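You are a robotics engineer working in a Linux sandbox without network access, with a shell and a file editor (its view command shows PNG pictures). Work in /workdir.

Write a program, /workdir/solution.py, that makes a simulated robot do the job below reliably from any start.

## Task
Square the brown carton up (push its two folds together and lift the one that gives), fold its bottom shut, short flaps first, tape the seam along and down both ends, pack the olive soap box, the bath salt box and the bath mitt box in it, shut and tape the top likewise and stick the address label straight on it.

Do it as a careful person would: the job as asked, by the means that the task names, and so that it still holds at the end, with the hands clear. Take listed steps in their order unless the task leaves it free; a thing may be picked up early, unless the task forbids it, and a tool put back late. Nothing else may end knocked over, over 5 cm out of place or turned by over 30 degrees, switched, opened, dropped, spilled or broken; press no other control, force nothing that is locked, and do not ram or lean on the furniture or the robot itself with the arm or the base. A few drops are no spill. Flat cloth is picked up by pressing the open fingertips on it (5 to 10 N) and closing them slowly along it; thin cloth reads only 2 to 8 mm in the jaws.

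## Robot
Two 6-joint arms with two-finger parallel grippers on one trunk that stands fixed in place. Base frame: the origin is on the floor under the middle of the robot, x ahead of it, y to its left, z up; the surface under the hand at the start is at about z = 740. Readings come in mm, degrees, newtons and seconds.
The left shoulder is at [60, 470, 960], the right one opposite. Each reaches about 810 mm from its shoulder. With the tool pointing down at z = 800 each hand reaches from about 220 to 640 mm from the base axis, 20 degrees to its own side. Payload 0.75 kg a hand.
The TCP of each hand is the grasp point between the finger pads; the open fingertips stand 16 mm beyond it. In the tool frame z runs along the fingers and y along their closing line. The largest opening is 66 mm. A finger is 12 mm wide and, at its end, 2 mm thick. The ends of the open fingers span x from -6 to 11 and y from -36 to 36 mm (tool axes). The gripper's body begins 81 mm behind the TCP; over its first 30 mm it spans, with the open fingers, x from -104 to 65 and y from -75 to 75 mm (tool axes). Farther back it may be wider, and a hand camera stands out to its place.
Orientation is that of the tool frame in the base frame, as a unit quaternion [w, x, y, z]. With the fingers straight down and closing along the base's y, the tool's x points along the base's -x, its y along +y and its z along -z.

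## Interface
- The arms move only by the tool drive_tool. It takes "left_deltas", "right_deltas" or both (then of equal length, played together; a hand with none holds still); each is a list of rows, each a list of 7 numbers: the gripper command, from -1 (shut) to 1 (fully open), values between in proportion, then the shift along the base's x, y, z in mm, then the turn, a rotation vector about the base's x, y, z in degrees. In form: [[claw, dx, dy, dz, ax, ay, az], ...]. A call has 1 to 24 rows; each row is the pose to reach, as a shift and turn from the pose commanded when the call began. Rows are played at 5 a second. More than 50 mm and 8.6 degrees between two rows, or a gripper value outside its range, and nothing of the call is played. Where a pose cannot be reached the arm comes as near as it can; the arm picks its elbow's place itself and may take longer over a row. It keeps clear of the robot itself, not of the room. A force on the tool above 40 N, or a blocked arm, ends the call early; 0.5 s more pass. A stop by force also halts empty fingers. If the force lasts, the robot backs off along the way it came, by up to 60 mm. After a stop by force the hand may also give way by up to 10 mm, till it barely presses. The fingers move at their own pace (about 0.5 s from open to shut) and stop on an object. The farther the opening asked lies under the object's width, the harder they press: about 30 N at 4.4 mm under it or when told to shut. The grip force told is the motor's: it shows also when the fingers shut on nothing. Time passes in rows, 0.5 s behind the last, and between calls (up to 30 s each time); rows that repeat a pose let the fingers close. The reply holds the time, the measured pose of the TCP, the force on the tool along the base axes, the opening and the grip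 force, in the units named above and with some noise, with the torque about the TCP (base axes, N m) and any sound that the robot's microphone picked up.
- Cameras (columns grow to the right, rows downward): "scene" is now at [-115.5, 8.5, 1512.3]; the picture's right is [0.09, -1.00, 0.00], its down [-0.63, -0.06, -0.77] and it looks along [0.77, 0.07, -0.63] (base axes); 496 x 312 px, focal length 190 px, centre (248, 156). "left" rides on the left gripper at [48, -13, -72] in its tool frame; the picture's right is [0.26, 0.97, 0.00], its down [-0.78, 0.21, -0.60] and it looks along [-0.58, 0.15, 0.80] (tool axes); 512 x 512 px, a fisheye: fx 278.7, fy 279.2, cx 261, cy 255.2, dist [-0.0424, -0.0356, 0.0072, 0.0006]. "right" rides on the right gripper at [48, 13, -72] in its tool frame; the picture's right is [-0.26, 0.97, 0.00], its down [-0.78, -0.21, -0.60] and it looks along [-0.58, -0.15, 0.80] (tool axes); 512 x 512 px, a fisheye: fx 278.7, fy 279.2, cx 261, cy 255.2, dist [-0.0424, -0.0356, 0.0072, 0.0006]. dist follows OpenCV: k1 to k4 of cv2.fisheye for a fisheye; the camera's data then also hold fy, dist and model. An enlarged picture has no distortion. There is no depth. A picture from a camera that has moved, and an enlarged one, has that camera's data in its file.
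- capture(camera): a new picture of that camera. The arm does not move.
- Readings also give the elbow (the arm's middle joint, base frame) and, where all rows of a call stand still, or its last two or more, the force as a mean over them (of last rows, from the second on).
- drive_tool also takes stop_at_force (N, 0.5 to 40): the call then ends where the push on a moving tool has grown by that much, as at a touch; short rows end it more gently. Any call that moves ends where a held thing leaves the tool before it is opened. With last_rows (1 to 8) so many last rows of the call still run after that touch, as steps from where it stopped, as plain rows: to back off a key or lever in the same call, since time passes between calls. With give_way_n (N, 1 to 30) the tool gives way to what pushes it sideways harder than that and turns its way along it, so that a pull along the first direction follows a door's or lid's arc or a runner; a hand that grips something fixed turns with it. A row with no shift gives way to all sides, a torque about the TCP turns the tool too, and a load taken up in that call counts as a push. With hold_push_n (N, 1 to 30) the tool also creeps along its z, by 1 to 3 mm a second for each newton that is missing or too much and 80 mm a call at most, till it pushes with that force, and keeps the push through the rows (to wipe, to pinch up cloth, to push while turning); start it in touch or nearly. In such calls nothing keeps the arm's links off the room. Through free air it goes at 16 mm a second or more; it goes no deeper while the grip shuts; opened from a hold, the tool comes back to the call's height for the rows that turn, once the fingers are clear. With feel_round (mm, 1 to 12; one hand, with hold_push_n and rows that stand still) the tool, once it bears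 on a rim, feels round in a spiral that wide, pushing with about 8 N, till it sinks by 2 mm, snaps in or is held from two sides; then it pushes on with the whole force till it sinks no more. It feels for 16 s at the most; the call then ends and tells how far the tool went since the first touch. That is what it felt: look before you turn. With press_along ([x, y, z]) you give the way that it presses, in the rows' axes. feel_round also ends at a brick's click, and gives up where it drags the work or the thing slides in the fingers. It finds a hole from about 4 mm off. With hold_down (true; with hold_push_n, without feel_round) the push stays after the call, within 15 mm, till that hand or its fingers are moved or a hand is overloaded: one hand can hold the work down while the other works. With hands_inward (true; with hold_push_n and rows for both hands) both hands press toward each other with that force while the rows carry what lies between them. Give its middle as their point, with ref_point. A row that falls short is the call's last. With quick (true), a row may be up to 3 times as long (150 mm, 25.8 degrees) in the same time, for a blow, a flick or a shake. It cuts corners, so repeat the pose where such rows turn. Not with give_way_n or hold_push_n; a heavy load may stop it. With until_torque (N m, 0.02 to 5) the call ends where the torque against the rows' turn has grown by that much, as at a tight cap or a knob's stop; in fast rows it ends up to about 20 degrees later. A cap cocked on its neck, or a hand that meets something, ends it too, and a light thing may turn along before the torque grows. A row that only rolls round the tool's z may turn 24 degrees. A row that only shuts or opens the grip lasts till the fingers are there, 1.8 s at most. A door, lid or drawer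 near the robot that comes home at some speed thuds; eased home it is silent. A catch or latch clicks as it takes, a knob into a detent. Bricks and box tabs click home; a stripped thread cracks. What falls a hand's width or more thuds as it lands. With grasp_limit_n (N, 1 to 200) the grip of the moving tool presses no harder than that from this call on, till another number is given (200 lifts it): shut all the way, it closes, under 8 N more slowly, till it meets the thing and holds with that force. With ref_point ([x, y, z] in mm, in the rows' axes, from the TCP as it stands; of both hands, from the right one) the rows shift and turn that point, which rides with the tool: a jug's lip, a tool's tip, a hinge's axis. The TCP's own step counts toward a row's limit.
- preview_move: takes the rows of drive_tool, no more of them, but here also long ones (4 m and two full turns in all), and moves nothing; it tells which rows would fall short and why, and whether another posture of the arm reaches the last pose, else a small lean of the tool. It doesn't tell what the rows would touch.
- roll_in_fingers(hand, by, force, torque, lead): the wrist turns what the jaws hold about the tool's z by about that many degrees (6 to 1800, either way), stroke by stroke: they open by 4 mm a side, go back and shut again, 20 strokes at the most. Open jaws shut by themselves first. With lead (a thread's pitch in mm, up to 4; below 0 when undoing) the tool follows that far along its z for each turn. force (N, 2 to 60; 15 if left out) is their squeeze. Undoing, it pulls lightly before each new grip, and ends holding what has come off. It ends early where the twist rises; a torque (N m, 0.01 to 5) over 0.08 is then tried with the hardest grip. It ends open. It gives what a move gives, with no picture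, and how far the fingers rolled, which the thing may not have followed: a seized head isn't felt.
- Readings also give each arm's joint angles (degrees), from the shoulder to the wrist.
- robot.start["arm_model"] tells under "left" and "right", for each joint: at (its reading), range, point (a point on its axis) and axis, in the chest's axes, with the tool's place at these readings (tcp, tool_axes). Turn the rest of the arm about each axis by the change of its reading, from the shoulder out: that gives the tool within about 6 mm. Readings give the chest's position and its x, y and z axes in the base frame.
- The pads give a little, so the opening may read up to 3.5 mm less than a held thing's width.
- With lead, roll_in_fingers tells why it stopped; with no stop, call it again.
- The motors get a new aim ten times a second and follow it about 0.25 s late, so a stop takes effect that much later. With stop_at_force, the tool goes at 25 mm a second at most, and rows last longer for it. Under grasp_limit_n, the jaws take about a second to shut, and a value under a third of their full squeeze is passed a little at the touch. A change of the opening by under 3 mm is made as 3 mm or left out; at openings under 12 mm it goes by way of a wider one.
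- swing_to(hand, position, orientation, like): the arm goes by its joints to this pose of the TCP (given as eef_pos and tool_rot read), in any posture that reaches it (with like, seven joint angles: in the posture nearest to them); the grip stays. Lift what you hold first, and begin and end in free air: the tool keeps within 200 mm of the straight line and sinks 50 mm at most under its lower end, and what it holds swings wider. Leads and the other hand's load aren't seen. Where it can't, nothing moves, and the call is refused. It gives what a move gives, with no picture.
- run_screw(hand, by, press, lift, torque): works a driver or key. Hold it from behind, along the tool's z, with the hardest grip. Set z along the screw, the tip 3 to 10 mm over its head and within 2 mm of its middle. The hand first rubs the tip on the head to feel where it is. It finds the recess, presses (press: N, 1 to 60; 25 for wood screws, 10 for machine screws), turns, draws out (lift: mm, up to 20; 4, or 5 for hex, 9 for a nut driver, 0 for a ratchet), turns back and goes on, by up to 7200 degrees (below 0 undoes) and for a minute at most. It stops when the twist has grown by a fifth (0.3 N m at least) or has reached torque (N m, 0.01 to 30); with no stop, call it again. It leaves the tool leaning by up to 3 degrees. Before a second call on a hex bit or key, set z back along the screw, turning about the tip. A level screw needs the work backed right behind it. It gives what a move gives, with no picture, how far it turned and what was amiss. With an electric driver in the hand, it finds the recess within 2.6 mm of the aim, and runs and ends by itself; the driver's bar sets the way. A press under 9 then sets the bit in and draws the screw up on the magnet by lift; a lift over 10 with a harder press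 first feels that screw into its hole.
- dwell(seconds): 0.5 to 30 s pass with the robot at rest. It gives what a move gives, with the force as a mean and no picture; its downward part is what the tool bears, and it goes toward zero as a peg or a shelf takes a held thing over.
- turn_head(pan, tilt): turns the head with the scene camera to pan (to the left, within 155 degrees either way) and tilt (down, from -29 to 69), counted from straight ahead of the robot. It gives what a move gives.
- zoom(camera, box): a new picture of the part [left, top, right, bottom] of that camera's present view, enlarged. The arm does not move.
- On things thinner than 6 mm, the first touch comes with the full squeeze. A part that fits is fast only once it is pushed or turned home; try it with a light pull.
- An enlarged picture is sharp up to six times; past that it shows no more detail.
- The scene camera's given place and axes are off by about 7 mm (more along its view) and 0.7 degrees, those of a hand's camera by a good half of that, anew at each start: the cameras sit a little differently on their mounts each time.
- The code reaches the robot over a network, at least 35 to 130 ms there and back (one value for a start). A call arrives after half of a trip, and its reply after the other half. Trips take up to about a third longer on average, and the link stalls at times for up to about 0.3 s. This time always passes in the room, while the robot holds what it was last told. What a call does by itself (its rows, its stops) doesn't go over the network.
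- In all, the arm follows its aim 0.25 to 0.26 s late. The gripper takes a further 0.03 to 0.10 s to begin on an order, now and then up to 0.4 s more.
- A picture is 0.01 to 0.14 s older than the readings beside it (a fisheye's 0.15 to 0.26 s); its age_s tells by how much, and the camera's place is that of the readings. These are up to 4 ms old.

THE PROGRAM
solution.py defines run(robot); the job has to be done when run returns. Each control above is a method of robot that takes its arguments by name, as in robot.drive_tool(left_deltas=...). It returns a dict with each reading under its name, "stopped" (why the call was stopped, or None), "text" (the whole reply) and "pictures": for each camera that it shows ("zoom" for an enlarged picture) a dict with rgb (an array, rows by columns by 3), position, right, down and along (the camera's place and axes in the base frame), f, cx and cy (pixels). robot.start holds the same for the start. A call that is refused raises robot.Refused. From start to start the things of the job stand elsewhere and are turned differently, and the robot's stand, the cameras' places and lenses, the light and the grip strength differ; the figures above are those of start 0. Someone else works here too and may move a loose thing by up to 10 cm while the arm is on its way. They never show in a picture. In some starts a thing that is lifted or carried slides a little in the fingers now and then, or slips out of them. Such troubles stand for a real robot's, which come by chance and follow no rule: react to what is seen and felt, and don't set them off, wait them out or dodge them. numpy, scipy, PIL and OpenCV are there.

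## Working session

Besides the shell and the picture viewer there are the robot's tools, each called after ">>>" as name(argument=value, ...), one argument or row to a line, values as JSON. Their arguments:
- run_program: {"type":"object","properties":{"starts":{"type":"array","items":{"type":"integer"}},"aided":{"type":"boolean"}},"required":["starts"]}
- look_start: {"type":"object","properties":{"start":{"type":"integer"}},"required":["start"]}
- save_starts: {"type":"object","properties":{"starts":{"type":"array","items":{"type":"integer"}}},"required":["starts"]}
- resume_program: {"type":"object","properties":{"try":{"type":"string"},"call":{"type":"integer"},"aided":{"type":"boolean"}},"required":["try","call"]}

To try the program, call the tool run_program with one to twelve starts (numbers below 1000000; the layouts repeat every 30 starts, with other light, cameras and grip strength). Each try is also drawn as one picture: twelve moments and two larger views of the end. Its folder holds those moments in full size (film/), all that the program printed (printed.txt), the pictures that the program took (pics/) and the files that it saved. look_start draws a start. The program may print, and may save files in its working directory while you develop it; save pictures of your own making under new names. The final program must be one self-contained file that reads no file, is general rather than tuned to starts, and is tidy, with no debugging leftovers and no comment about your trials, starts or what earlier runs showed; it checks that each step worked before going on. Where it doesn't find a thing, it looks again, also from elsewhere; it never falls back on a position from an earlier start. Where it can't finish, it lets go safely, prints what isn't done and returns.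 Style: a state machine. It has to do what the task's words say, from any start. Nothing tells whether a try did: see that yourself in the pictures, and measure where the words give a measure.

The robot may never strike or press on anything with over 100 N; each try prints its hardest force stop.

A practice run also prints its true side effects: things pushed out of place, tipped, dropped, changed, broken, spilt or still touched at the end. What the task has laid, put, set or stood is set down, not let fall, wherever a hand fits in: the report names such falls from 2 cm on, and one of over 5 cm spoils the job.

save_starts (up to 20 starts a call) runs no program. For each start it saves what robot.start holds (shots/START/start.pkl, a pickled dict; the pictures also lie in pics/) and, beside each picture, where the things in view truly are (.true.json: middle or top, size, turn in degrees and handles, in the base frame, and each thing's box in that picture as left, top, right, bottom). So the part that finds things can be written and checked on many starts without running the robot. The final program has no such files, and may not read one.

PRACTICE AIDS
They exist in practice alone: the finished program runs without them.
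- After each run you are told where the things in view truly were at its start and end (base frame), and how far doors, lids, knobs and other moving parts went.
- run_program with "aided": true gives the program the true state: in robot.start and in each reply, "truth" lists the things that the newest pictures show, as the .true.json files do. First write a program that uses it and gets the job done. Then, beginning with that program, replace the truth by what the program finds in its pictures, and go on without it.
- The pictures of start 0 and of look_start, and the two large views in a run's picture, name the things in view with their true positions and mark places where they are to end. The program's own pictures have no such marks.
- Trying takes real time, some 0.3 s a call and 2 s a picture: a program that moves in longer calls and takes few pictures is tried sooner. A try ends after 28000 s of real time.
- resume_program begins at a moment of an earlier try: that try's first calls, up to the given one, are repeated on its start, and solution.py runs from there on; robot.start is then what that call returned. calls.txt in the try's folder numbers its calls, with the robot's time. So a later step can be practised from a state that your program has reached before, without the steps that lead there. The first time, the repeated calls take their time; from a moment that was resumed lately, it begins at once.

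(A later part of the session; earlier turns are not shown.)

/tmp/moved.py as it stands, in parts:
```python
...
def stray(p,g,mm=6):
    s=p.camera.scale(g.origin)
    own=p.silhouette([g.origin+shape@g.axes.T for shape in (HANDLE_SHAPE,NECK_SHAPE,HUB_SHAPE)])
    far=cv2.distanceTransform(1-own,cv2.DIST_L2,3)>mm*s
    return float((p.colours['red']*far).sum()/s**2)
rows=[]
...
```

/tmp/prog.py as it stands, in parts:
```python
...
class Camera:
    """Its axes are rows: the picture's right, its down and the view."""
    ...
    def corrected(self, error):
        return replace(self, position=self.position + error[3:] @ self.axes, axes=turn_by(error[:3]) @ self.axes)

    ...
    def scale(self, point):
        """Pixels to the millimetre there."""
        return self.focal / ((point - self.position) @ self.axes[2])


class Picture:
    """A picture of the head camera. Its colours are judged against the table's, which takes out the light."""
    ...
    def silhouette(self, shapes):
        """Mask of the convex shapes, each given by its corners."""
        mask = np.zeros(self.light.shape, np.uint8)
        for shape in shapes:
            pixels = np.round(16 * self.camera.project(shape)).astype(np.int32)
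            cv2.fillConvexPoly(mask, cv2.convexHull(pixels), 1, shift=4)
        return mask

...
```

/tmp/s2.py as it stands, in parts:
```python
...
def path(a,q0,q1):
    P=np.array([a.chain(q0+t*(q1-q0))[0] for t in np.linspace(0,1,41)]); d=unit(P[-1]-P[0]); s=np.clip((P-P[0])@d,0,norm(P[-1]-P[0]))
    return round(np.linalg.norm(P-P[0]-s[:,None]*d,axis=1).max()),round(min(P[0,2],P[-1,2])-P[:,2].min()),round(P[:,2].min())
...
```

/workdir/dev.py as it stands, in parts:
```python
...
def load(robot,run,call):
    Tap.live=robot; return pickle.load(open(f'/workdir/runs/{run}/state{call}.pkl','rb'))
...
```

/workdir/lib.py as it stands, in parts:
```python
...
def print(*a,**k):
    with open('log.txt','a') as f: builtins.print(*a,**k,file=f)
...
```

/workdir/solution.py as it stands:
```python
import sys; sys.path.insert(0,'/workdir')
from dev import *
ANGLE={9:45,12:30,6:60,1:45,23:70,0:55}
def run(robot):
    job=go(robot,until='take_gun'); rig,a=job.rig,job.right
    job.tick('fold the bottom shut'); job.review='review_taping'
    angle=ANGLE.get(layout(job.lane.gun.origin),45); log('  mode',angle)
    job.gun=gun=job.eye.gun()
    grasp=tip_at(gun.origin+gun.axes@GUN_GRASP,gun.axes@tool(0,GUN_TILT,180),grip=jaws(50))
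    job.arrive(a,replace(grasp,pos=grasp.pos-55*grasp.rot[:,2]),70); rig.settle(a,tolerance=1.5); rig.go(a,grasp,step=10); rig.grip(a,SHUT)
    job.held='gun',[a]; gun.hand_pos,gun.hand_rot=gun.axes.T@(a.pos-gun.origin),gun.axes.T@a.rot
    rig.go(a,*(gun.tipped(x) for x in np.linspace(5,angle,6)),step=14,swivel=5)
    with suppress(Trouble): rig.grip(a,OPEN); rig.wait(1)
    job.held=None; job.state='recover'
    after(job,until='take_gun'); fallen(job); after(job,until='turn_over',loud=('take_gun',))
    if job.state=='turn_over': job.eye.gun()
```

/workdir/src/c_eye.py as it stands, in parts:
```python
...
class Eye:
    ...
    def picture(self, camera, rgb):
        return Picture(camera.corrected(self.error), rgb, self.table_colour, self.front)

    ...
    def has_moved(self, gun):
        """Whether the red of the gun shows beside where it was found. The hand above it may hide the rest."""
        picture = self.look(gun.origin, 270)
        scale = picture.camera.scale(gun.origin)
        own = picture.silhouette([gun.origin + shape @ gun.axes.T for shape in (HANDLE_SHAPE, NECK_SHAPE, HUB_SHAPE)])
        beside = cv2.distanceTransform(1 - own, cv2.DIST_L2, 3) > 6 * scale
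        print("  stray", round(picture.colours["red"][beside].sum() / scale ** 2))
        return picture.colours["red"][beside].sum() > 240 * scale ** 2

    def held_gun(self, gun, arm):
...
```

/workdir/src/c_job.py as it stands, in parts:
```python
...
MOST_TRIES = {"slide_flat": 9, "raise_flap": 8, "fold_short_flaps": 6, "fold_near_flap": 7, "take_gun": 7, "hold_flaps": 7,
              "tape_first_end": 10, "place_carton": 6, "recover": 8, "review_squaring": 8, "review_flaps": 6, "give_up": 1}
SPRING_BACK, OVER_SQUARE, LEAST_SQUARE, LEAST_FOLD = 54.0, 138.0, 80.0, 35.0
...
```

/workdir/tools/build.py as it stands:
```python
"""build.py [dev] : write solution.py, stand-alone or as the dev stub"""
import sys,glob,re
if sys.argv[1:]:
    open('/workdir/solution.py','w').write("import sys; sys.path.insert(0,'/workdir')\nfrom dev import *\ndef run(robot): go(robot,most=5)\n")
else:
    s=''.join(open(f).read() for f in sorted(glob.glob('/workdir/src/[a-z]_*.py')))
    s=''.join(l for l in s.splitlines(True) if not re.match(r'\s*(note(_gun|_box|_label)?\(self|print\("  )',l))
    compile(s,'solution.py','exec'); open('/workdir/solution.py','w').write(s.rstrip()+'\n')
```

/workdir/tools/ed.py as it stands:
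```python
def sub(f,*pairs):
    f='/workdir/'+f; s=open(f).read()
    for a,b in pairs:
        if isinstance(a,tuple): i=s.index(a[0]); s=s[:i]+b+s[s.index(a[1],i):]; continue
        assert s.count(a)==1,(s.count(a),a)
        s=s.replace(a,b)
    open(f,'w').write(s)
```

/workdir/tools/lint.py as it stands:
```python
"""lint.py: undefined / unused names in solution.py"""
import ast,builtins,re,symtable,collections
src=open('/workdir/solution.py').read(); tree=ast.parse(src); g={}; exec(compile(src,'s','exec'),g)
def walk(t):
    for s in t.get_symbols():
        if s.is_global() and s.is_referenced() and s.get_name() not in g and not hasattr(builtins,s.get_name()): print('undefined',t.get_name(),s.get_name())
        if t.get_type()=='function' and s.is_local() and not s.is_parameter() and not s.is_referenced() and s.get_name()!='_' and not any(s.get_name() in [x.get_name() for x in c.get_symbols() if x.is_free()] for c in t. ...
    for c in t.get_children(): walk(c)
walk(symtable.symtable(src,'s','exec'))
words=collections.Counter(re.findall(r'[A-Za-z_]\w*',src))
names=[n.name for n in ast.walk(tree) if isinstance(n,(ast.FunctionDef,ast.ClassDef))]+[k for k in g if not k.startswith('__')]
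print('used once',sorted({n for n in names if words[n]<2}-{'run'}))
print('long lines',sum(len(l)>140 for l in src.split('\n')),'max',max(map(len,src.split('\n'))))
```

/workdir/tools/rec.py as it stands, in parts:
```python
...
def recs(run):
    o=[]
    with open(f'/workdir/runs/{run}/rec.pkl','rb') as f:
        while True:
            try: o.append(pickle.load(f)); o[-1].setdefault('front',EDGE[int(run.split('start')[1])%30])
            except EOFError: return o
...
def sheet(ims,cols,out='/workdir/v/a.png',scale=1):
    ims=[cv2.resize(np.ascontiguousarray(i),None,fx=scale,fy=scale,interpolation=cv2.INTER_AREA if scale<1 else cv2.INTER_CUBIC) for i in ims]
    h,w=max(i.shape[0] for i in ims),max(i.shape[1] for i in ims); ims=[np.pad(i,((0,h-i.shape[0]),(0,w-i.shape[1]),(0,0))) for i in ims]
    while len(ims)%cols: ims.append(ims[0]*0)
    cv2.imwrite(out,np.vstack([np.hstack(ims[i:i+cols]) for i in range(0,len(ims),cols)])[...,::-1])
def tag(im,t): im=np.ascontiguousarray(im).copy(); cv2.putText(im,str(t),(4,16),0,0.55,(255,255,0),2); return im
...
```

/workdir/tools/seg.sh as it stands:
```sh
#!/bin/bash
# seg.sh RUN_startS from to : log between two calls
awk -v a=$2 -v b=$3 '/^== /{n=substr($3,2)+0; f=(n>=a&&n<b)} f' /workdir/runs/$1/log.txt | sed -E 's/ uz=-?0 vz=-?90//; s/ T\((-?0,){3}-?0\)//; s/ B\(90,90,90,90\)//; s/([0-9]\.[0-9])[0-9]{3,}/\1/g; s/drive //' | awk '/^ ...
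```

>>> run_program(
  starts=[513909,764502,390276,573481,767153,786900],
  aided=true,
)

```text
start 513909: the program ran to its end; ended at 566 s after 339 calls; force stops 0; side effects: none; picture: runs/100_start513909/film.png
truly, at the start (base frame, mm): brown carton middle [454.0, -33.0, 742.0], turned -72.0 degrees; olive soap box middle [493.0, 191.0, 776.0], turned -11.0 degrees; brown carton inside top [414.0, -46.0, 813.0], turned -72.0 degrees; bath salt box middle [547.0, 260.0, 781.0], turned -11.0 degrees; bath mitt box middle [527.0, 344.0, 779.0], turned -11.0 degrees; address label middle [462.0, -558.0, 815.0], turned -67.0 degrees; brown carton front bottom flap middle [374.0, -59.0, 742.0], turned to 0.0 degrees (shut 90.0, open 0.0); brown carton left bottom flap middle [369.0, -29.0, 748.0], turned to 0.0 degrees (shut 90.0, open 0.0); brown carton back bottom flap middle [417.0, -192.0, 751.0], turned to 0.0 degrees (shut 90.0, open 0.0); brown carton left wall middle [445.0, -4.0, 748.0], turned to 2.0 degrees (shut 90.0, open 0.0); brown carton back wall middle [497.0, -166.0, 751.0], turned to 178.0 degrees (shut 90.0, open 0.0); brown carton left top flap middle [521.0, 20.0, 748.0], turned to 0.0 degrees (shut 90.0, open 0.0); red tape gun middle [433.0, -336.0, 769.0], turned -14.0 degrees; brown carton front top flap middle [534.0, -8.0, 742.0], turned to 0.0 degrees (shut 90.0, open 0.0); brown carton back top flap middle [577.0, -141.0, 751.0], turned to 0.0 degrees (shut 90.0, open 0.0); gift board middle [527.0, 264.0, 744.0], turned -11.0 degrees
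truly, at the end (base frame, mm): brown carton middle [313.0, -112.0, 859.0], turned -29.0 degrees; olive soap box middle [493.0, 191.0, 776.0], turned -11.0 degrees; brown carton inside top [348.0, -49.0, 901.0], turned -29.0 degrees; bath salt box middle [547.0, 260.0, 781.0], turned -11.0 degrees; bath mitt box middle [527.0, 344.0, 779.0], turned -11.0 degrees; address label middle [462.0, -558.0, 815.0], turned -67.0 degrees; label feeder middle [497.0, -543.0, 777.0], turned -67.0 degrees
truly, parts that move: brown carton front bottom flap turns from 90 (shut) to 0 (open) degrees: 0 at the start, -1.6 to 90.8 on the way, 90.2 at the end; brown carton left bottom flap turns from 90 (shut) to 0 (open) degrees: 0 at the start, 0 to 121.9 on the way, 90 at the end; brown carton back bottom flap turns from 90 (shut) to 0 (open) degrees: 0 at the start, -82.1 to 90.4 on the way, 90.3 at the end; brown carton left wall turns from 90 (shut) to 0 (open) degrees: 2 at the start, 2 to 135 on the way, 90.8 at the end; brown carton back wall turns from 90 (shut) to 0 (open) degrees: 178 at the start, 45 to 178 on the way, 89.2 at the end; brown carton left top flap turns from 90 (shut) to 0 (open) degrees: 0 at the start, 0 to 0 on the way, 0 at the end; brown carton front top flap turns from 90 (shut) to 0 (open) degrees: 0 at the start, -2.1 to 4 on the way, 1.6 at the end; brown carton back top flap turns from 90 (shut) to 0 (open) degrees: 0 at the start, -1.6 to 4 on the way, 0.6 at the end

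start 764502: the program ran to its end; ended at 563 s after 338 calls; force stops 0; side effects: none; picture: runs/100_start764502/film.png
truly, at the start (base frame, mm): brown carton middle [385.0, 28.0, 742.0], turned -84.0 degrees; olive soap box middle [571.0, 327.0, 776.0], turned 115.0 degrees; brown carton inside top [343.0, 24.0, 813.0], turned -84.0 degrees; bath salt box middle [484.0, 330.0, 781.0], turned 115.0 degrees; bath mitt box middle [428.0, 266.0, 779.0], turned 115.0 degrees; address label middle [405.0, -483.0, 815.0], turned -67.0 degrees; brown carton back bottom flap middle [317.0, -120.0, 751.0], turned to 0.0 degrees (shut 90.0, open 0.0); brown carton back wall middle [400.0, -111.0, 751.0], turned to 178.0 degrees (shut 90.0, open 0.0); brown carton front bottom flap middle [302.0, 19.0, 742.0], turned to 0.0 degrees (shut 90.0, open 0.0); brown carton left bottom flap middle [302.0, 49.0, 748.0], turned to 0.0 degrees (shut 90.0, open 0.0); brown carton left wall middle [382.0, 58.0, 748.0], turned to 2.0 degrees (shut 90.0, open 0.0); brown carton back top flap middle [484.0, -102.0, 751.0], turned to 0.0 degrees (shut 90.0, open 0.0); brown carton front top flap middle [468.0, 38.0, 742.0], turned to 0.0 degrees (shut 90.0, open 0.0); brown carton left top flap middle [461.0, 67.0, 748.0], turned to 0.0 degrees (shut 90.0, open 0.0); red tape gun middle [446.0, -283.0, 769.0], turned -7.0 degrees; gift board middle [492.0, 312.0, 744.0], turned 115.0 degrees
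truly, at the end (base frame, mm): brown carton middle [322.0, -71.0, 859.0], turned -26.0 degrees; olive soap box middle [571.0, 327.0, 776.0], turned 115.0 degrees; brown carton inside top [353.0, -7.0, 901.0], turned -26.0 degrees; bath salt box middle [484.0, 330.0, 781.0], turned 115.0 degrees; bath mitt box middle [428.0, 266.0, 779.0], turned 115.0 degrees; address label middle [405.0, -483.0, 815.0], turned -67.0 degrees; label feeder middle [440.0, -468.0, 777.0], turned -67.0 degrees
truly, parts that move: brown carton back bottom flap turns from 90 (shut) to 0 (open) degrees: 0 at the start, -83.6 to 90.4 on the way, 90.3 at the end; brown carton back wall turns from 90 (shut) to 0 (open) degrees: 178 at the start, 45 to 178 on the way, 90.3 at the end; brown carton front bottom flap turns from 90 (shut) to 0 (open) degrees: 0 at the start, -1.5 to 90.6 on the way, 90.2 at the end; brown carton left bottom flap turns from 90 (shut) to 0 (open) degrees: 0 at the start, 0 to 123.2 on the way, 90 at the end; brown carton left wall turns from 90 (shut) to 0 (open) degrees: 2 at the start, 2 to 135 on the way, 89.7 at the end; brown carton back top flap turns from 90 (shut) to 0 (open) degrees: 0 at the start, -0.8 to 1.9 on the way, 0.4 at the end; brown carton front top flap turns from 90 (shut) to 0 (open) degrees: 0 at the start, -1.3 to 2.1 on the way, 1.2 at the end; brown carton left top flap turns from 90 (shut) to 0 (open) degrees: 0 at the start, 0 to 0 on the way, 0 at the end

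start 390276: the program ran to its end; ended at 576 s after 355 calls; force stops 0; side effects: none; picture: runs/100_start390276/film.png
truly, at the start (base frame, mm): brown carton middle [372.0, 64.0, 742.0], turned -96.0 degrees; olive soap box middle [434.0, 440.0, 776.0], turned -156.0 degrees; brown carton inside top [330.0, 68.0, 813.0], turned -96.0 degrees; bath salt box middle [430.0, 353.0, 781.0], turned -156.0 degrees; bath mitt box middle [494.0, 296.0, 779.0], turned -156.0 degrees; address label middle [432.0, -455.0, 815.0], turned -90.0 degrees; brown carton back wall middle [358.0, -75.0, 751.0], turned to 178.0 degrees (shut 90.0, open 0.0); brown carton back bottom flap middle [275.0, -67.0, 751.0], turned to 0.0 degrees (shut 90.0, open 0.0); brown carton back top flap middle [442.0, -83.0, 751.0], turned to 0.0 degrees (shut 90.0, open 0.0); brown carton left wall middle [375.0, 94.0, 748.0], turned to 2.0 degrees (shut 90.0, open 0.0); brown carton front bottom flap middle [288.0, 72.0, 742.0], turned to 0.0 degrees (shut 90.0, open 0.0); brown carton left bottom flap middle [295.0, 102.0, 748.0], turned to 0.0 degrees (shut 90.0, open 0.0); brown carton front top flap middle [455.0, 56.0, 742.0], turned to 0.0 degrees (shut 90.0, open 0.0); brown carton left top flap middle [454.0, 87.0, 748.0], turned to 0.0 degrees (shut 90.0, open 0.0); gift board middle [448.0, 361.0, 744.0], turned -156.0 degrees; red tape gun middle [420.0, -310.0, 769.0], turned 0.0 degrees
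truly, at the end (base frame, mm): brown carton middle [316.0, -69.0, 859.0], turned -29.0 degrees; olive soap box middle [434.0, 440.0, 776.0], turned -156.0 degrees; brown carton inside top [350.0, -6.0, 901.0], turned -29.0 degrees; bath salt box middle [430.0, 353.0, 781.0], turned -156.0 degrees; bath mitt box middle [494.0, 296.0, 779.0], turned -156.0 degrees; address label middle [432.0, -455.0, 815.0], turned -90.0 degrees; label feeder middle [470.0, -455.0, 777.0], turned -90.0 degrees
truly, parts that move: brown carton back wall turns from 90 (shut) to 0 (open) degrees: 178 at the start, 45 to 178 on the way, 90.7 at the end; brown carton back bottom flap turns from 90 (shut) to 0 (open) degrees: 0 at the start, -92.3 to 90.4 on the way, 90.3 at the end; brown carton back top flap turns from 90 (shut) to 0 (open) degrees: 0 at the start, -1.1 to 3.2 on the way, 0.2 at the end; brown carton left wall turns from 90 (shut) to 0 (open) degrees: 2 at the start, 2 to 135 on the way, 89.3 at the end; brown carton front bottom flap turns from 90 (shut) to 0 (open) degrees: 0 at the start, -1.4 to 90.7 on the way, 90.2 at the end; brown carton left bottom flap turns from 90 (shut) to 0 (open) degrees: 0 at the start, 0 to 119.1 on the way, 90 at the end; brown carton front top flap turns from 90 (shut) to 0 (open) degrees: 0 at the start, -1.8 to 2.8 on the way, 1.5 at the end; brown carton left top flap turns from 90 (shut) to 0 (open) degrees: 0 at the start, 0 to 0 on the way, 0 at the end

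start 573481: the program ran to its end; ended at 461 s after 301 calls; force stops 0; side effects: none; picture: runs/100_start573481/film.png
truly, at the start (base frame, mm): brown carton middle [513.0, 124.0, 742.0], turned -95.0 degrees; olive soap box middle [603.0, 348.0, 776.0], turned 19.0 degrees; brown carton inside top [472.0, 128.0, 813.0], turned -95.0 degrees; bath salt box middle [616.0, 435.0, 781.0], turned 19.0 degrees; bath mitt box middle [558.0, 497.0, 779.0], turned 19.0 degrees; address label middle [478.0, -431.0, 815.0], turned -99.0 degrees; brown carton back bottom flap middle [417.0, -7.0, 751.0], turned to 0.0 degrees (shut 90.0, open 0.0); brown carton back wall middle [500.0, -15.0, 751.0], turned to 178.0 degrees (shut 90.0, open 0.0); brown carton left bottom flap middle [437.0, 161.0, 748.0], turned to 0.0 degrees (shut 90.0, open 0.0); brown carton front bottom flap middle [430.0, 132.0, 742.0], turned to 0.0 degrees (shut 90.0, open 0.0); brown carton left wall middle [516.0, 154.0, 748.0], turned to 2.0 degrees (shut 90.0, open 0.0); brown carton back top flap middle [584.0, -23.0, 751.0], turned to 0.0 degrees (shut 90.0, open 0.0); gift board middle [597.0, 428.0, 744.0], turned 19.0 degrees; red tape gun middle [531.0, -242.0, 769.0], turned -1.0 degrees; brown carton left top flap middle [596.0, 147.0, 748.0], turned to 0.0 degrees (shut 90.0, open 0.0)
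truly, at the end (base frame, mm): brown carton middle [351.0, -84.0, 859.0], turned -29.0 degrees; olive soap box middle [603.0, 348.0, 776.0], turned 19.0 degrees; bath salt box middle [616.0, 435.0, 781.0], turned 19.0 degrees; bath mitt box middle [558.0, 497.0, 779.0], turned 19.0 degrees; address label middle [478.0, -431.0, 815.0], turned -99.0 degrees
truly, parts that move: brown carton back bottom flap turns from 90 (shut) to 0 (open) degrees: 0 at the start, -81.9 to 90.3 on the way, 52.3 at the end; brown carton back wall turns from 90 (shut) to 0 (open) degrees: 178 at the start, 45 to 178 on the way, 89.7 at the end; brown carton left bottom flap turns from 90 (shut) to 0 (open) degrees: 0 at the start, 0 to 122.9 on the way, 87.2 at the end; brown carton front bottom flap turns from 90 (shut) to 0 (open) degrees: 0 at the start, -1.5 to 90.8 on the way, 52.2 at the end; brown carton left wall turns from 90 (shut) to 0 (open) degrees: 2 at the start, 2 to 135 on the way, 90.3 at the end; brown carton back top flap turns from 90 (shut) to 0 (open) degrees: 0 at the start, 0 to 2.1 on the way, 0.7 at the end; brown carton left top flap turns from 90 (shut) to 0 (open) degrees: 0 at the start, 0 to 0 on the way, 0 at the end; brown carton right bottom flap turns from 90 (shut) to 0 (open) degrees: -0 at the start, -2.1 to 109.9 on the way, 87.2 at the end

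start 767153: the program ran to its end; ended at 556 s after 325 calls; force stops 0; side effects: none; picture: runs/100_start767153/film.png
truly, at the start (base frame, mm): brown carton middle [453.0, 92.0, 742.0], turned -92.0 degrees; olive soap box middle [582.0, 370.0, 776.0], turned 118.0 degrees; brown carton inside top [411.0, 94.0, 813.0], turned -92.0 degrees; bath salt box middle [494.0, 369.0, 781.0], turned 118.0 degrees; bath mitt box middle [442.0, 301.0, 779.0], turned 118.0 degrees; address label middle [428.0, -436.0, 815.0], turned -76.0 degrees; gift board middle [503.0, 351.0, 744.0], turned 118.0 degrees; brown carton back bottom flap middle [365.0, -45.0, 751.0], turned to 0.0 degrees (shut 90.0, open 0.0); brown carton back wall middle [449.0, -48.0, 751.0], turned to 178.0 degrees (shut 90.0, open 0.0); brown carton front bottom flap middle [370.0, 95.0, 742.0], turned to 0.0 degrees (shut 90.0, open 0.0); brown carton left wall middle [454.0, 122.0, 748.0], turned to 2.0 degrees (shut 90.0, open 0.0); brown carton left bottom flap middle [374.0, 125.0, 748.0], turned to 0.0 degrees (shut 90.0, open 0.0); brown carton back top flap middle [533.0, -50.0, 751.0], turned to 0.0 degrees (shut 90.0, open 0.0); brown carton left top flap middle [534.0, 120.0, 748.0], turned to 0.0 degrees (shut 90.0, open 0.0); red tape gun middle [429.0, -237.0, 769.0], turned 4.0 degrees; brown carton front top flap middle [537.0, 90.0, 742.0], turned to 0.0 degrees (shut 90.0, open 0.0)
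truly, at the end (base frame, mm): brown carton middle [310.0, -69.0, 859.0], turned -31.0 degrees; olive soap box middle [582.0, 370.0, 776.0], turned 118.0 degrees; brown carton inside top [347.0, -8.0, 901.0], turned -31.0 degrees; bath salt box middle [494.0, 369.0, 781.0], turned 118.0 degrees; bath mitt box middle [442.0, 301.0, 779.0], turned 118.0 degrees; address label middle [428.0, -436.0, 815.0], turned -76.0 degrees; label feeder middle [465.0, -426.0, 777.0], turned -76.0 degrees
truly, parts that move: brown carton back bottom flap turns from 90 (shut) to 0 (open) degrees: 0 at the start, -82.4 to 90.3 on the way, 90.3 at the end; brown carton back wall turns from 90 (shut) to 0 (open) degrees: 178 at the start, 45 to 178 on the way, 91.2 at the end; brown carton front bottom flap turns from 90 (shut) to 0 (open) degrees: 0 at the start, -1.4 to 90.7 on the way, 90.2 at the end; brown carton left wall turns from 90 (shut) to 0 (open) degrees: 2 at the start, 2 to 135 on the way, 88.8 at the end; brown carton left bottom flap turns from 90 (shut) to 0 (open) degrees: 0 at the start, 0 to 122.6 on the way, 90 at the end; brown carton back top flap turns from 90 (shut) to 0 (open) degrees: 0 at the start, -0.1 to 2.9 on the way, 0.3 at the end; brown carton left top flap turns from 90 (shut) to 0 (open) degrees: 0 at the start, 0 to 0 on the way, 0 at the end; brown carton front top flap turns from 90 (shut) to 0 (open) degrees: 0 at the start, -1.6 to 1.8 on the way, 1.3 at the end

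start 786900: the program ran to its end; ended at 531 s after 324 calls; force stops 0; side effects: none; picture: runs/100_start786900/film.png
truly, at the start (base frame, mm): olive soap box middle [541.0, 544.0, 776.0], turned 111.0 degrees; brown carton inside top [352.0, 247.0, 813.0], turned -69.0 degrees; bath salt box middle [454.0, 553.0, 781.0], turned 111.0 degrees; bath mitt box middle [394.0, 492.0, 779.0], turned 111.0 degrees; address label middle [409.0, -316.0, 815.0], turned -117.0 degrees; brown carton back bottom flap middle [362.0, 101.0, 751.0], turned to 0.0 degrees (shut 90.0, open 0.0); brown carton left wall middle [380.0, 290.0, 748.0], turned to 2.0 degrees (shut 90.0, open 0.0); brown carton back wall middle [441.0, 131.0, 751.0], turned to 178.0 degrees (shut 90.0, open 0.0); brown carton left bottom flap middle [305.0, 261.0, 748.0], turned to 0.0 degrees (shut 90.0, open 0.0); brown carton left top flap middle [455.0, 318.0, 748.0], turned to 0.0 degrees (shut 90.0, open 0.0); brown carton front bottom flap middle [313.0, 232.0, 742.0], turned to 0.0 degrees (shut 90.0, open 0.0); red tape gun middle [424.0, -161.0, 769.0], turned 1.0 degrees; brown carton back top flap middle [519.0, 161.0, 751.0], turned to 0.0 degrees (shut 90.0, open 0.0); gift board middle [461.0, 534.0, 744.0], turned 111.0 degrees; label feeder middle [443.0, -334.0, 777.0], turned -117.0 degrees
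truly, at the end (base frame, mm): brown carton middle [341.0, 1.0, 859.0], turned -23.0 degrees; olive soap box middle [541.0, 544.0, 776.0], turned 111.0 degrees; bath salt box middle [454.0, 553.0, 781.0], turned 111.0 degrees; bath mitt box middle [394.0, 492.0, 779.0], turned 111.0 degrees; address label middle [409.0, -316.0, 815.0], turned -117.0 degrees; gift board middle [461.0, 534.0, 744.0], turned 111.0 degrees
truly, parts that move: brown carton back bottom flap turns from 90 (shut) to 0 (open) degrees: 0 at the start, -77.7 to 90.4 on the way, 51.9 at the end; brown carton left wall turns from 90 (shut) to 0 (open) degrees: 2 at the start, 2 to 135 on the way, 89.9 at the end; brown carton back wall turns from 90 (shut) to 0 (open) degrees: 178 at the start, 45 to 178 on the way, 90.1 at the end; brown carton left bottom flap turns from 90 (shut) to 0 (open) degrees: 0 at the start, 0 to 127.7 on the way, 86.9 at the end; brown carton left top flap turns from 90 (shut) to 0 (open) degrees: 0 at the start, 0 to 0 on the way, 0 at the end; brown carton front bottom flap turns from 90 (shut) to 0 (open) degrees: 0 at the start, -1.1 to 90.7 on the way, 52 at the end; brown carton back top flap turns from 90 (shut) to 0 (open) degrees: 0 at the start, -0.4 to 11.6 on the way, 1.7 at the end; brown carton front top flap turns from 90 (shut) to 0 (open) degrees: 0 at the start, -11.4 to 2.5 on the way, -0 at the end
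```

```bash
cd /workdir && python3 tools/build.py > /dev/null
for d in runs/100_*; do echo "--- $d"; sed -n '/  mode/,$p' $d/log.txt | grep -E 'mode|^!!|tape gun\[|stray|  tape \[' | cut -c1-150 | uniq | head -14; done
python3 - <<'E'
import sys,glob,os; sys.path.insert(0,'tools')
from rec import *
ims=[]
for s in (513909,764502,390276,573481,767153,786900):
    R=recs(f'100_start{s}'); r=[r for r in R if r['kind']=='fallen wide'][-1]
    ims.append(tag(r['rgb'][20:260,140:440],s))
    f=sorted(glob.glob(f'runs/100_start{s}/film/*'))
    ims.append(tag(R[-1]['rgb'][::1,::1][30:270,100:400],f'{s} last'))
sheet(ims,4,scale=1.05)
E
```

```text
--- runs/100_start390276
  mode 60
  tape gun[255] (426,-307) 0 None
  tape gun[274] (475,-301) -29 None
  stray 4
  tape [61, 61, 64, 61, 66, 65, 66, 64, 64, 62, 62, 62, 62, 34, 35, 31]
  tape gun[355] (426,-304) 0 None
--- runs/100_start513909
  mode 45
  tape gun[241] (437,-336) -14 None
  tape gun[257] (482,-319) -40 None
  stray 81
  tape [67, 67, 66, 65, 67, 66, 66, 65, 64, 64, 60, 61, 61, 57, 59, 63]
  tape gun[339] (434,-335) -14 None
--- runs/100_start573481
  mode 45
  tape gun[230] (540,-239) -1 None
!! take gun: the tape gun is not to be seen
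!! Not done: tape the bottom, pack the olive soap box, pack the bath salt box, pack the bath mitt box, fold the top shut, tape the top, stick the labe
--- runs/100_start764502
  mode 30
  tape gun[228] (450,-270) -15 None
  tape gun[245] (462,-255) -22 None
  stray 164
  tape [63, 63, 62, 62, 64, 64, 63, 64, 62, 62, 62, 61, 60, 38, 35, 33]
  tape gun[338] (463,-285) -7 None
--- runs/100_start767153
  mode 70
  tape gun[232] (431,-236) 4 None
  tape gun[247] (485,-246) -25 None
  stray 47
  tape [63, 62, 63, 64, 63, 62, 63, 62, 62, 60, 60, 60, 59, 46, 46, 44]
  tape gun[325] (437,-236) 3 None
--- runs/100_start786900
  mode 55
  tape gun[244] (429,-158) 3 None
  tape gun[263] (494,-149) -29 None
!! take gun: a move was stopped (something is in the way)
  tape gun[273] (494,-150) -27 None
!! take gun: a move was stopped (something is in the way)
  tape gun[283] (494,-150) -27 None
!! take gun: a move was stopped (something is in the way)
  tape gun[293] (494,-150) -27 None
  stray 47
!! hold flaps: the carton is not where it was
!! Not done: tape the bottom, pack the olive soap box, pack the bath salt box, pack the bath mitt box, fold the top shut, tape the top, stick the labe
```

View /workdir/v/a.png

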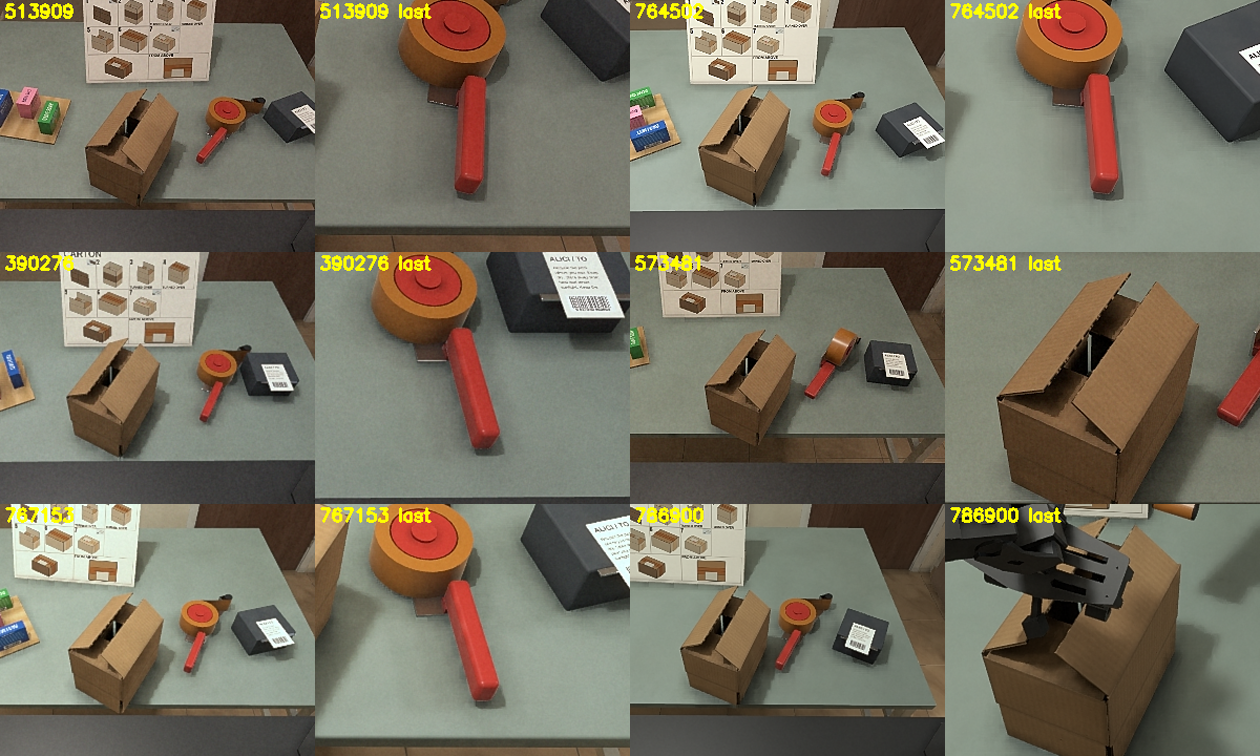

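```bash
cd /workdir && W=190 tools/seg.sh 100_start786900 261 330 | cut -c1-190 | head -40; python3 - <<'E'
import sys,glob,os,json; sys.path.insert(0,'/workdir/tools')
from rec import *
for s,call in ((764502,245),(513909,257)):
    R=recs(f'100_start{s}'); r=[r for r in R if r['kind']=='red tape gun' and r['call']==call][0]; g=r['found']
    fs=sorted(glob.glob(f'runs/100_start{s}/pics/*_zoom.png')); k=[i for i,f in enumerate(fs) if np.array_equal(cv2.imread(f)[...,::-1],r['rgb'])][-1]
    f=fs[k+1]; rgb=cv2.imread(f)[...,::-1]; p=Picture(Camera.of(json.load(open(f[:-3]+'json'))).corrected(r['error']),rgb,r['col'],r['front'])
    own=p.silhouette([g.origin+shape@g.axes.T for shape in (HANDLE_SHAPE,NECK_SHAPE,HUB_SHAPE)]); far=cv2.distanceTransform(1-own,cv2.DIST_L2,3)>6*p.camera.scale(g.origin)
    im=rgb.copy(); im[(p.colours['red']*far)>0.3]=(0,255,255); globals().setdefault('ims',[]).append(tag(im,s))
sheet(ims,2)
E
```

```text
take_gun@261:  tape gun[263] (494,-149) -29 None
[264] swing R p(405,-132,875) e[ -2.4 -11.3  -4.4] F(-5,-8,2) w66.0 
[265] R p(415,-113,844) e[ 7.8  7.2 34.9] F(-3,0,32) w48.4 
[266] R p(415,-113,844) e[ 8.1  7.9 34.5] F(-2,-1,32) w48.4 
!! take gun: a move was stopped (something is in the way)
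recover@266:review_taping@269:  wide[271] mid(359,50,859) u-21 th=88 B(50,90,50,90)  err(-1,3,0) yaw1 tilt90
take_gun@271:  tape gun[273] (494,-150) -27 None
[274] swing R p(403,-137,875) e[ -2.4 -11.4  -4.7] F(-4,-5,1) w49.9 
[275] R p(413,-117,842) e[ 7.5  7.9 32.9] F(-5,-6,33) w49.9 
[276] R p(413,-117,842) e[ 7.6  8.2 32.8] F(-6,-6,34) w49.9 
!! take gun: a move was stopped (something is in the way)
recover@276:review_taping@279:  wide[281] mid(360,53,859) u-21 th=89 B(50,90,50,90)  err(0,2,0) yaw1 tilt90
take_gun@281:  tape gun[283] (494,-150) -27 None
[284] swing R p(403,-137,875) e[ -2.6 -11.   -4.6] F(-5,-7,1) w49.9 
[285] R p(413,-119,842) e[ 6.7  6.9 32.8] F(-7,-6,31) w49.9 
[286] R p(413,-118,842) e[ 6.8  7.1 32.6] F(-6,-5,32) w49.9 
!! take gun: a move was stopped (something is in the way)
recover@286:review_taping@289:  wide[291] mid(360,55,859) u-22 th=88 B(50,90,50,90)  err(-2,3,0) yaw1 tilt90
take_gun@291:  tape gun[293] (494,-150) -27 None
[294] swing R p(403,-137,875) e[ -2.4 -11.3  -4.4] F(-4,-7,1) w49.9 
[295] R p(404,-136,807) e[ -1.5 -10.3  -2.6] F(0,1,2) w49.9 
[296] R p(404,-139,803) e[ -2.1 -13.4  -6.2] F(0,1,2) w49.9 
[297] R p(405,-140,803) e[ -1.  -14.8  -6.4] F(-5,-8,2) w49.9 
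[298] R p(406,-140,805) e[ -0.  -13.8  -4.5] F(-5,-7,2) w49.9 
  stray 47
[300] R p(430,-153,758) e[ -0.7 -14.8  -4.4] F(-5,-5,3) w49.9 
[301] R p(430,-152,758) e[ -0.3 -14.2  -4.1] F(-3,-3,4) w21.8 
[302] R p(537,-205,932) e[ 8.7  5.7 -0.5] F(10,3,-5) w21.8 
[303] R p(537,-219,939) e[ 8.  -8.8  6.1] F(9,4,-5) w21.8 
[304] R p(533,-219,1046) e[ 4.2 -8.9  3.3] F(4,1,-10) w21.8 
[305] R p(522,-42,1144) e[ 4.  -7.8  9.5] F(-11,-8,-9) w21.8 
  roller[306] u,w,z (-58,-27,30) lean 5 rips [] true-believed in gun axes(-4,1,4) tilt 92 w21.8
  pivot -0.1 0.6 267 [-0.  0.  0.]
hold_flaps@307:  conf[310] mid(368,71,859) u-22 th=89 B(50,90,50,90)  ERR(-1,4,0) yaw0 th-1 
!! hold flaps: the carton is not where it was
recover@310:review_taping@323:give_up@323:!! Not done: tape the bottom, pack the olive soap box, pack the bath salt box, pack the bath mitt box, fold the top shut, tape the top, stick the la
None@324:
```

View /workdir/v/a.png

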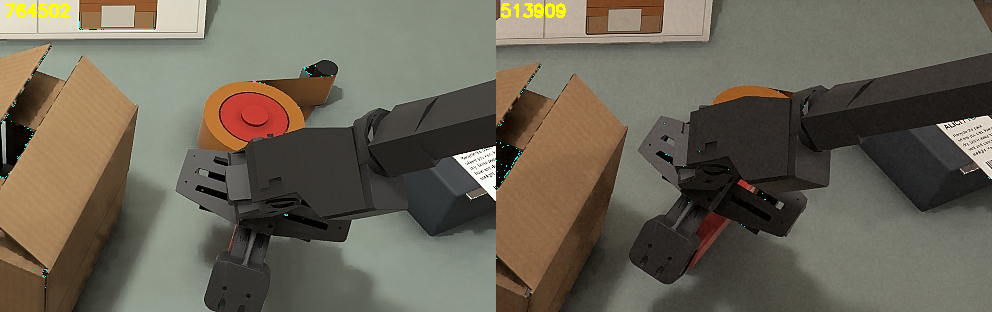

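```bash
cd /workdir && sed -i "s/return float((p.colours\['red'\]\*far).sum()\/s\*\*2)/return float((cv2.morphologyEx(p.colours['red'],cv2.MORPH_OPEN,np.ones((3,3)))*far).sum()\/s**2)/" /tmp/moved.py && python3 /tmp/moved.py
```

```text
93
unmoved pct 50/90/100 [ 0.   0.  11.1]
15 mm, worst direction: pct 0/10/50 [ 49.9  97.8 165.3]
25 mm, worst direction: pct 0/10/50 [464.3 570.3 668.6]
40 mm, worst direction: pct 0/10/50 [1157.8 1338.5 1431.3]
hidden 0.0 [452, 851, 456, 0, 476, 1051, 726, 152]
```

```bash
cd /workdir && python3 - <<'E'
import sys; sys.path.insert(0,'tools')
from ed import sub
sub('src/c_eye.py',('''        beside = cv2.distanceTransform(1 - own, cv2.DIST_L2, 3) > 6 * scale
        print("  stray", round(picture.colours["red"][beside].sum() / scale ** 2))
        return picture.colours["red"][beside].sum() > 240 * scale ** 2
''','''        red = cv2.morphologyEx(picture.colours["red"], cv2.MORPH_OPEN, np.ones((3, 3)))
        return red[cv2.distanceTransform(1 - own, cv2.DIST_L2, 3) > 6 * scale].sum() > 140 * scale ** 2
'''))
sub('src/c_job.py',('''"recover": 8, "review_squaring": 8, "review_flaps": 6, "give_up": 1}''','''"recover": 8, "review_squaring": 8, "review_flaps": 6, "review_taping": 7,
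              "give_up": 1}'''))
E
python3 tools/build.py; python3 tools/lint.py 2>&1 | tail -5; diff v/solution_097.py solution.py; cp solution.py v/solution_101.py; md5sum solution.py
python3 - <<'E'
import random,glob
used={int(d.split('start')[1]) for d in glob.glob('/workdir/runs/*_start*')}
s=[]
while len(s)<12:
    n=random.randrange(1000000)
    if n not in used: s.append(n)
print(s,[n%30 for n in s])
E
```

```text
unused local take_label laying
unused local genexpr route
unused local genexpr rot
used once ['__post_init__']
long lines 0 max 140
1194a1195,1202
>     def has_moved(self, gun):
>         """Whether the red of the gun shows beside where it was found. The hand above it may hide the rest."""
>         picture = self.look(gun.origin, 270)
>         scale = picture.camera.scale(gun.origin)
>         own = picture.silhouette([gun.origin + shape @ gun.axes.T for shape in (HANDLE_SHAPE, NECK_SHAPE, HUB_SHAPE)])
>         red = cv2.morphologyEx(picture.colours["red"], cv2.MORPH_OPEN, np.ones((3, 3)))
>         return red[cv2.distanceTransform(1 - own, cv2.DIST_L2, 3) > 6 * scale].sum() > 140 * scale ** 2
> 
1276c1284,1285
<               "tape_first_end": 10, "place_carton": 6, "recover": 8, "review_squaring": 8, "review_flaps": 6, "give_up": 1}
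---
>               "tape_first_end": 10, "place_carton": 6, "recover": 8, "review_squaring": 8, "review_flaps": 6, "review_taping": 7,
>               "give_up": 1}
1924,1925d1932
<         if norm(gun.origin - self.lane.gun.origin) > 40:
<             self.lane.gun = gun
1930,1931c1937
<         seen = self.eye.gun()
<         if norm(seen.origin - gun.origin) > 12:
---
>         if self.eye.has_moved(gun):
05bc4b8a26744a1cdb8bf87f323d8583  solution.py
[640485, 293515, 402950, 808482, 295804, 289425, 313382, 173248, 769517, 347042, 291168, 785010] [15, 25, 20, 12, 4, 15, 2, 28, 17, 2, 18, 0]
```

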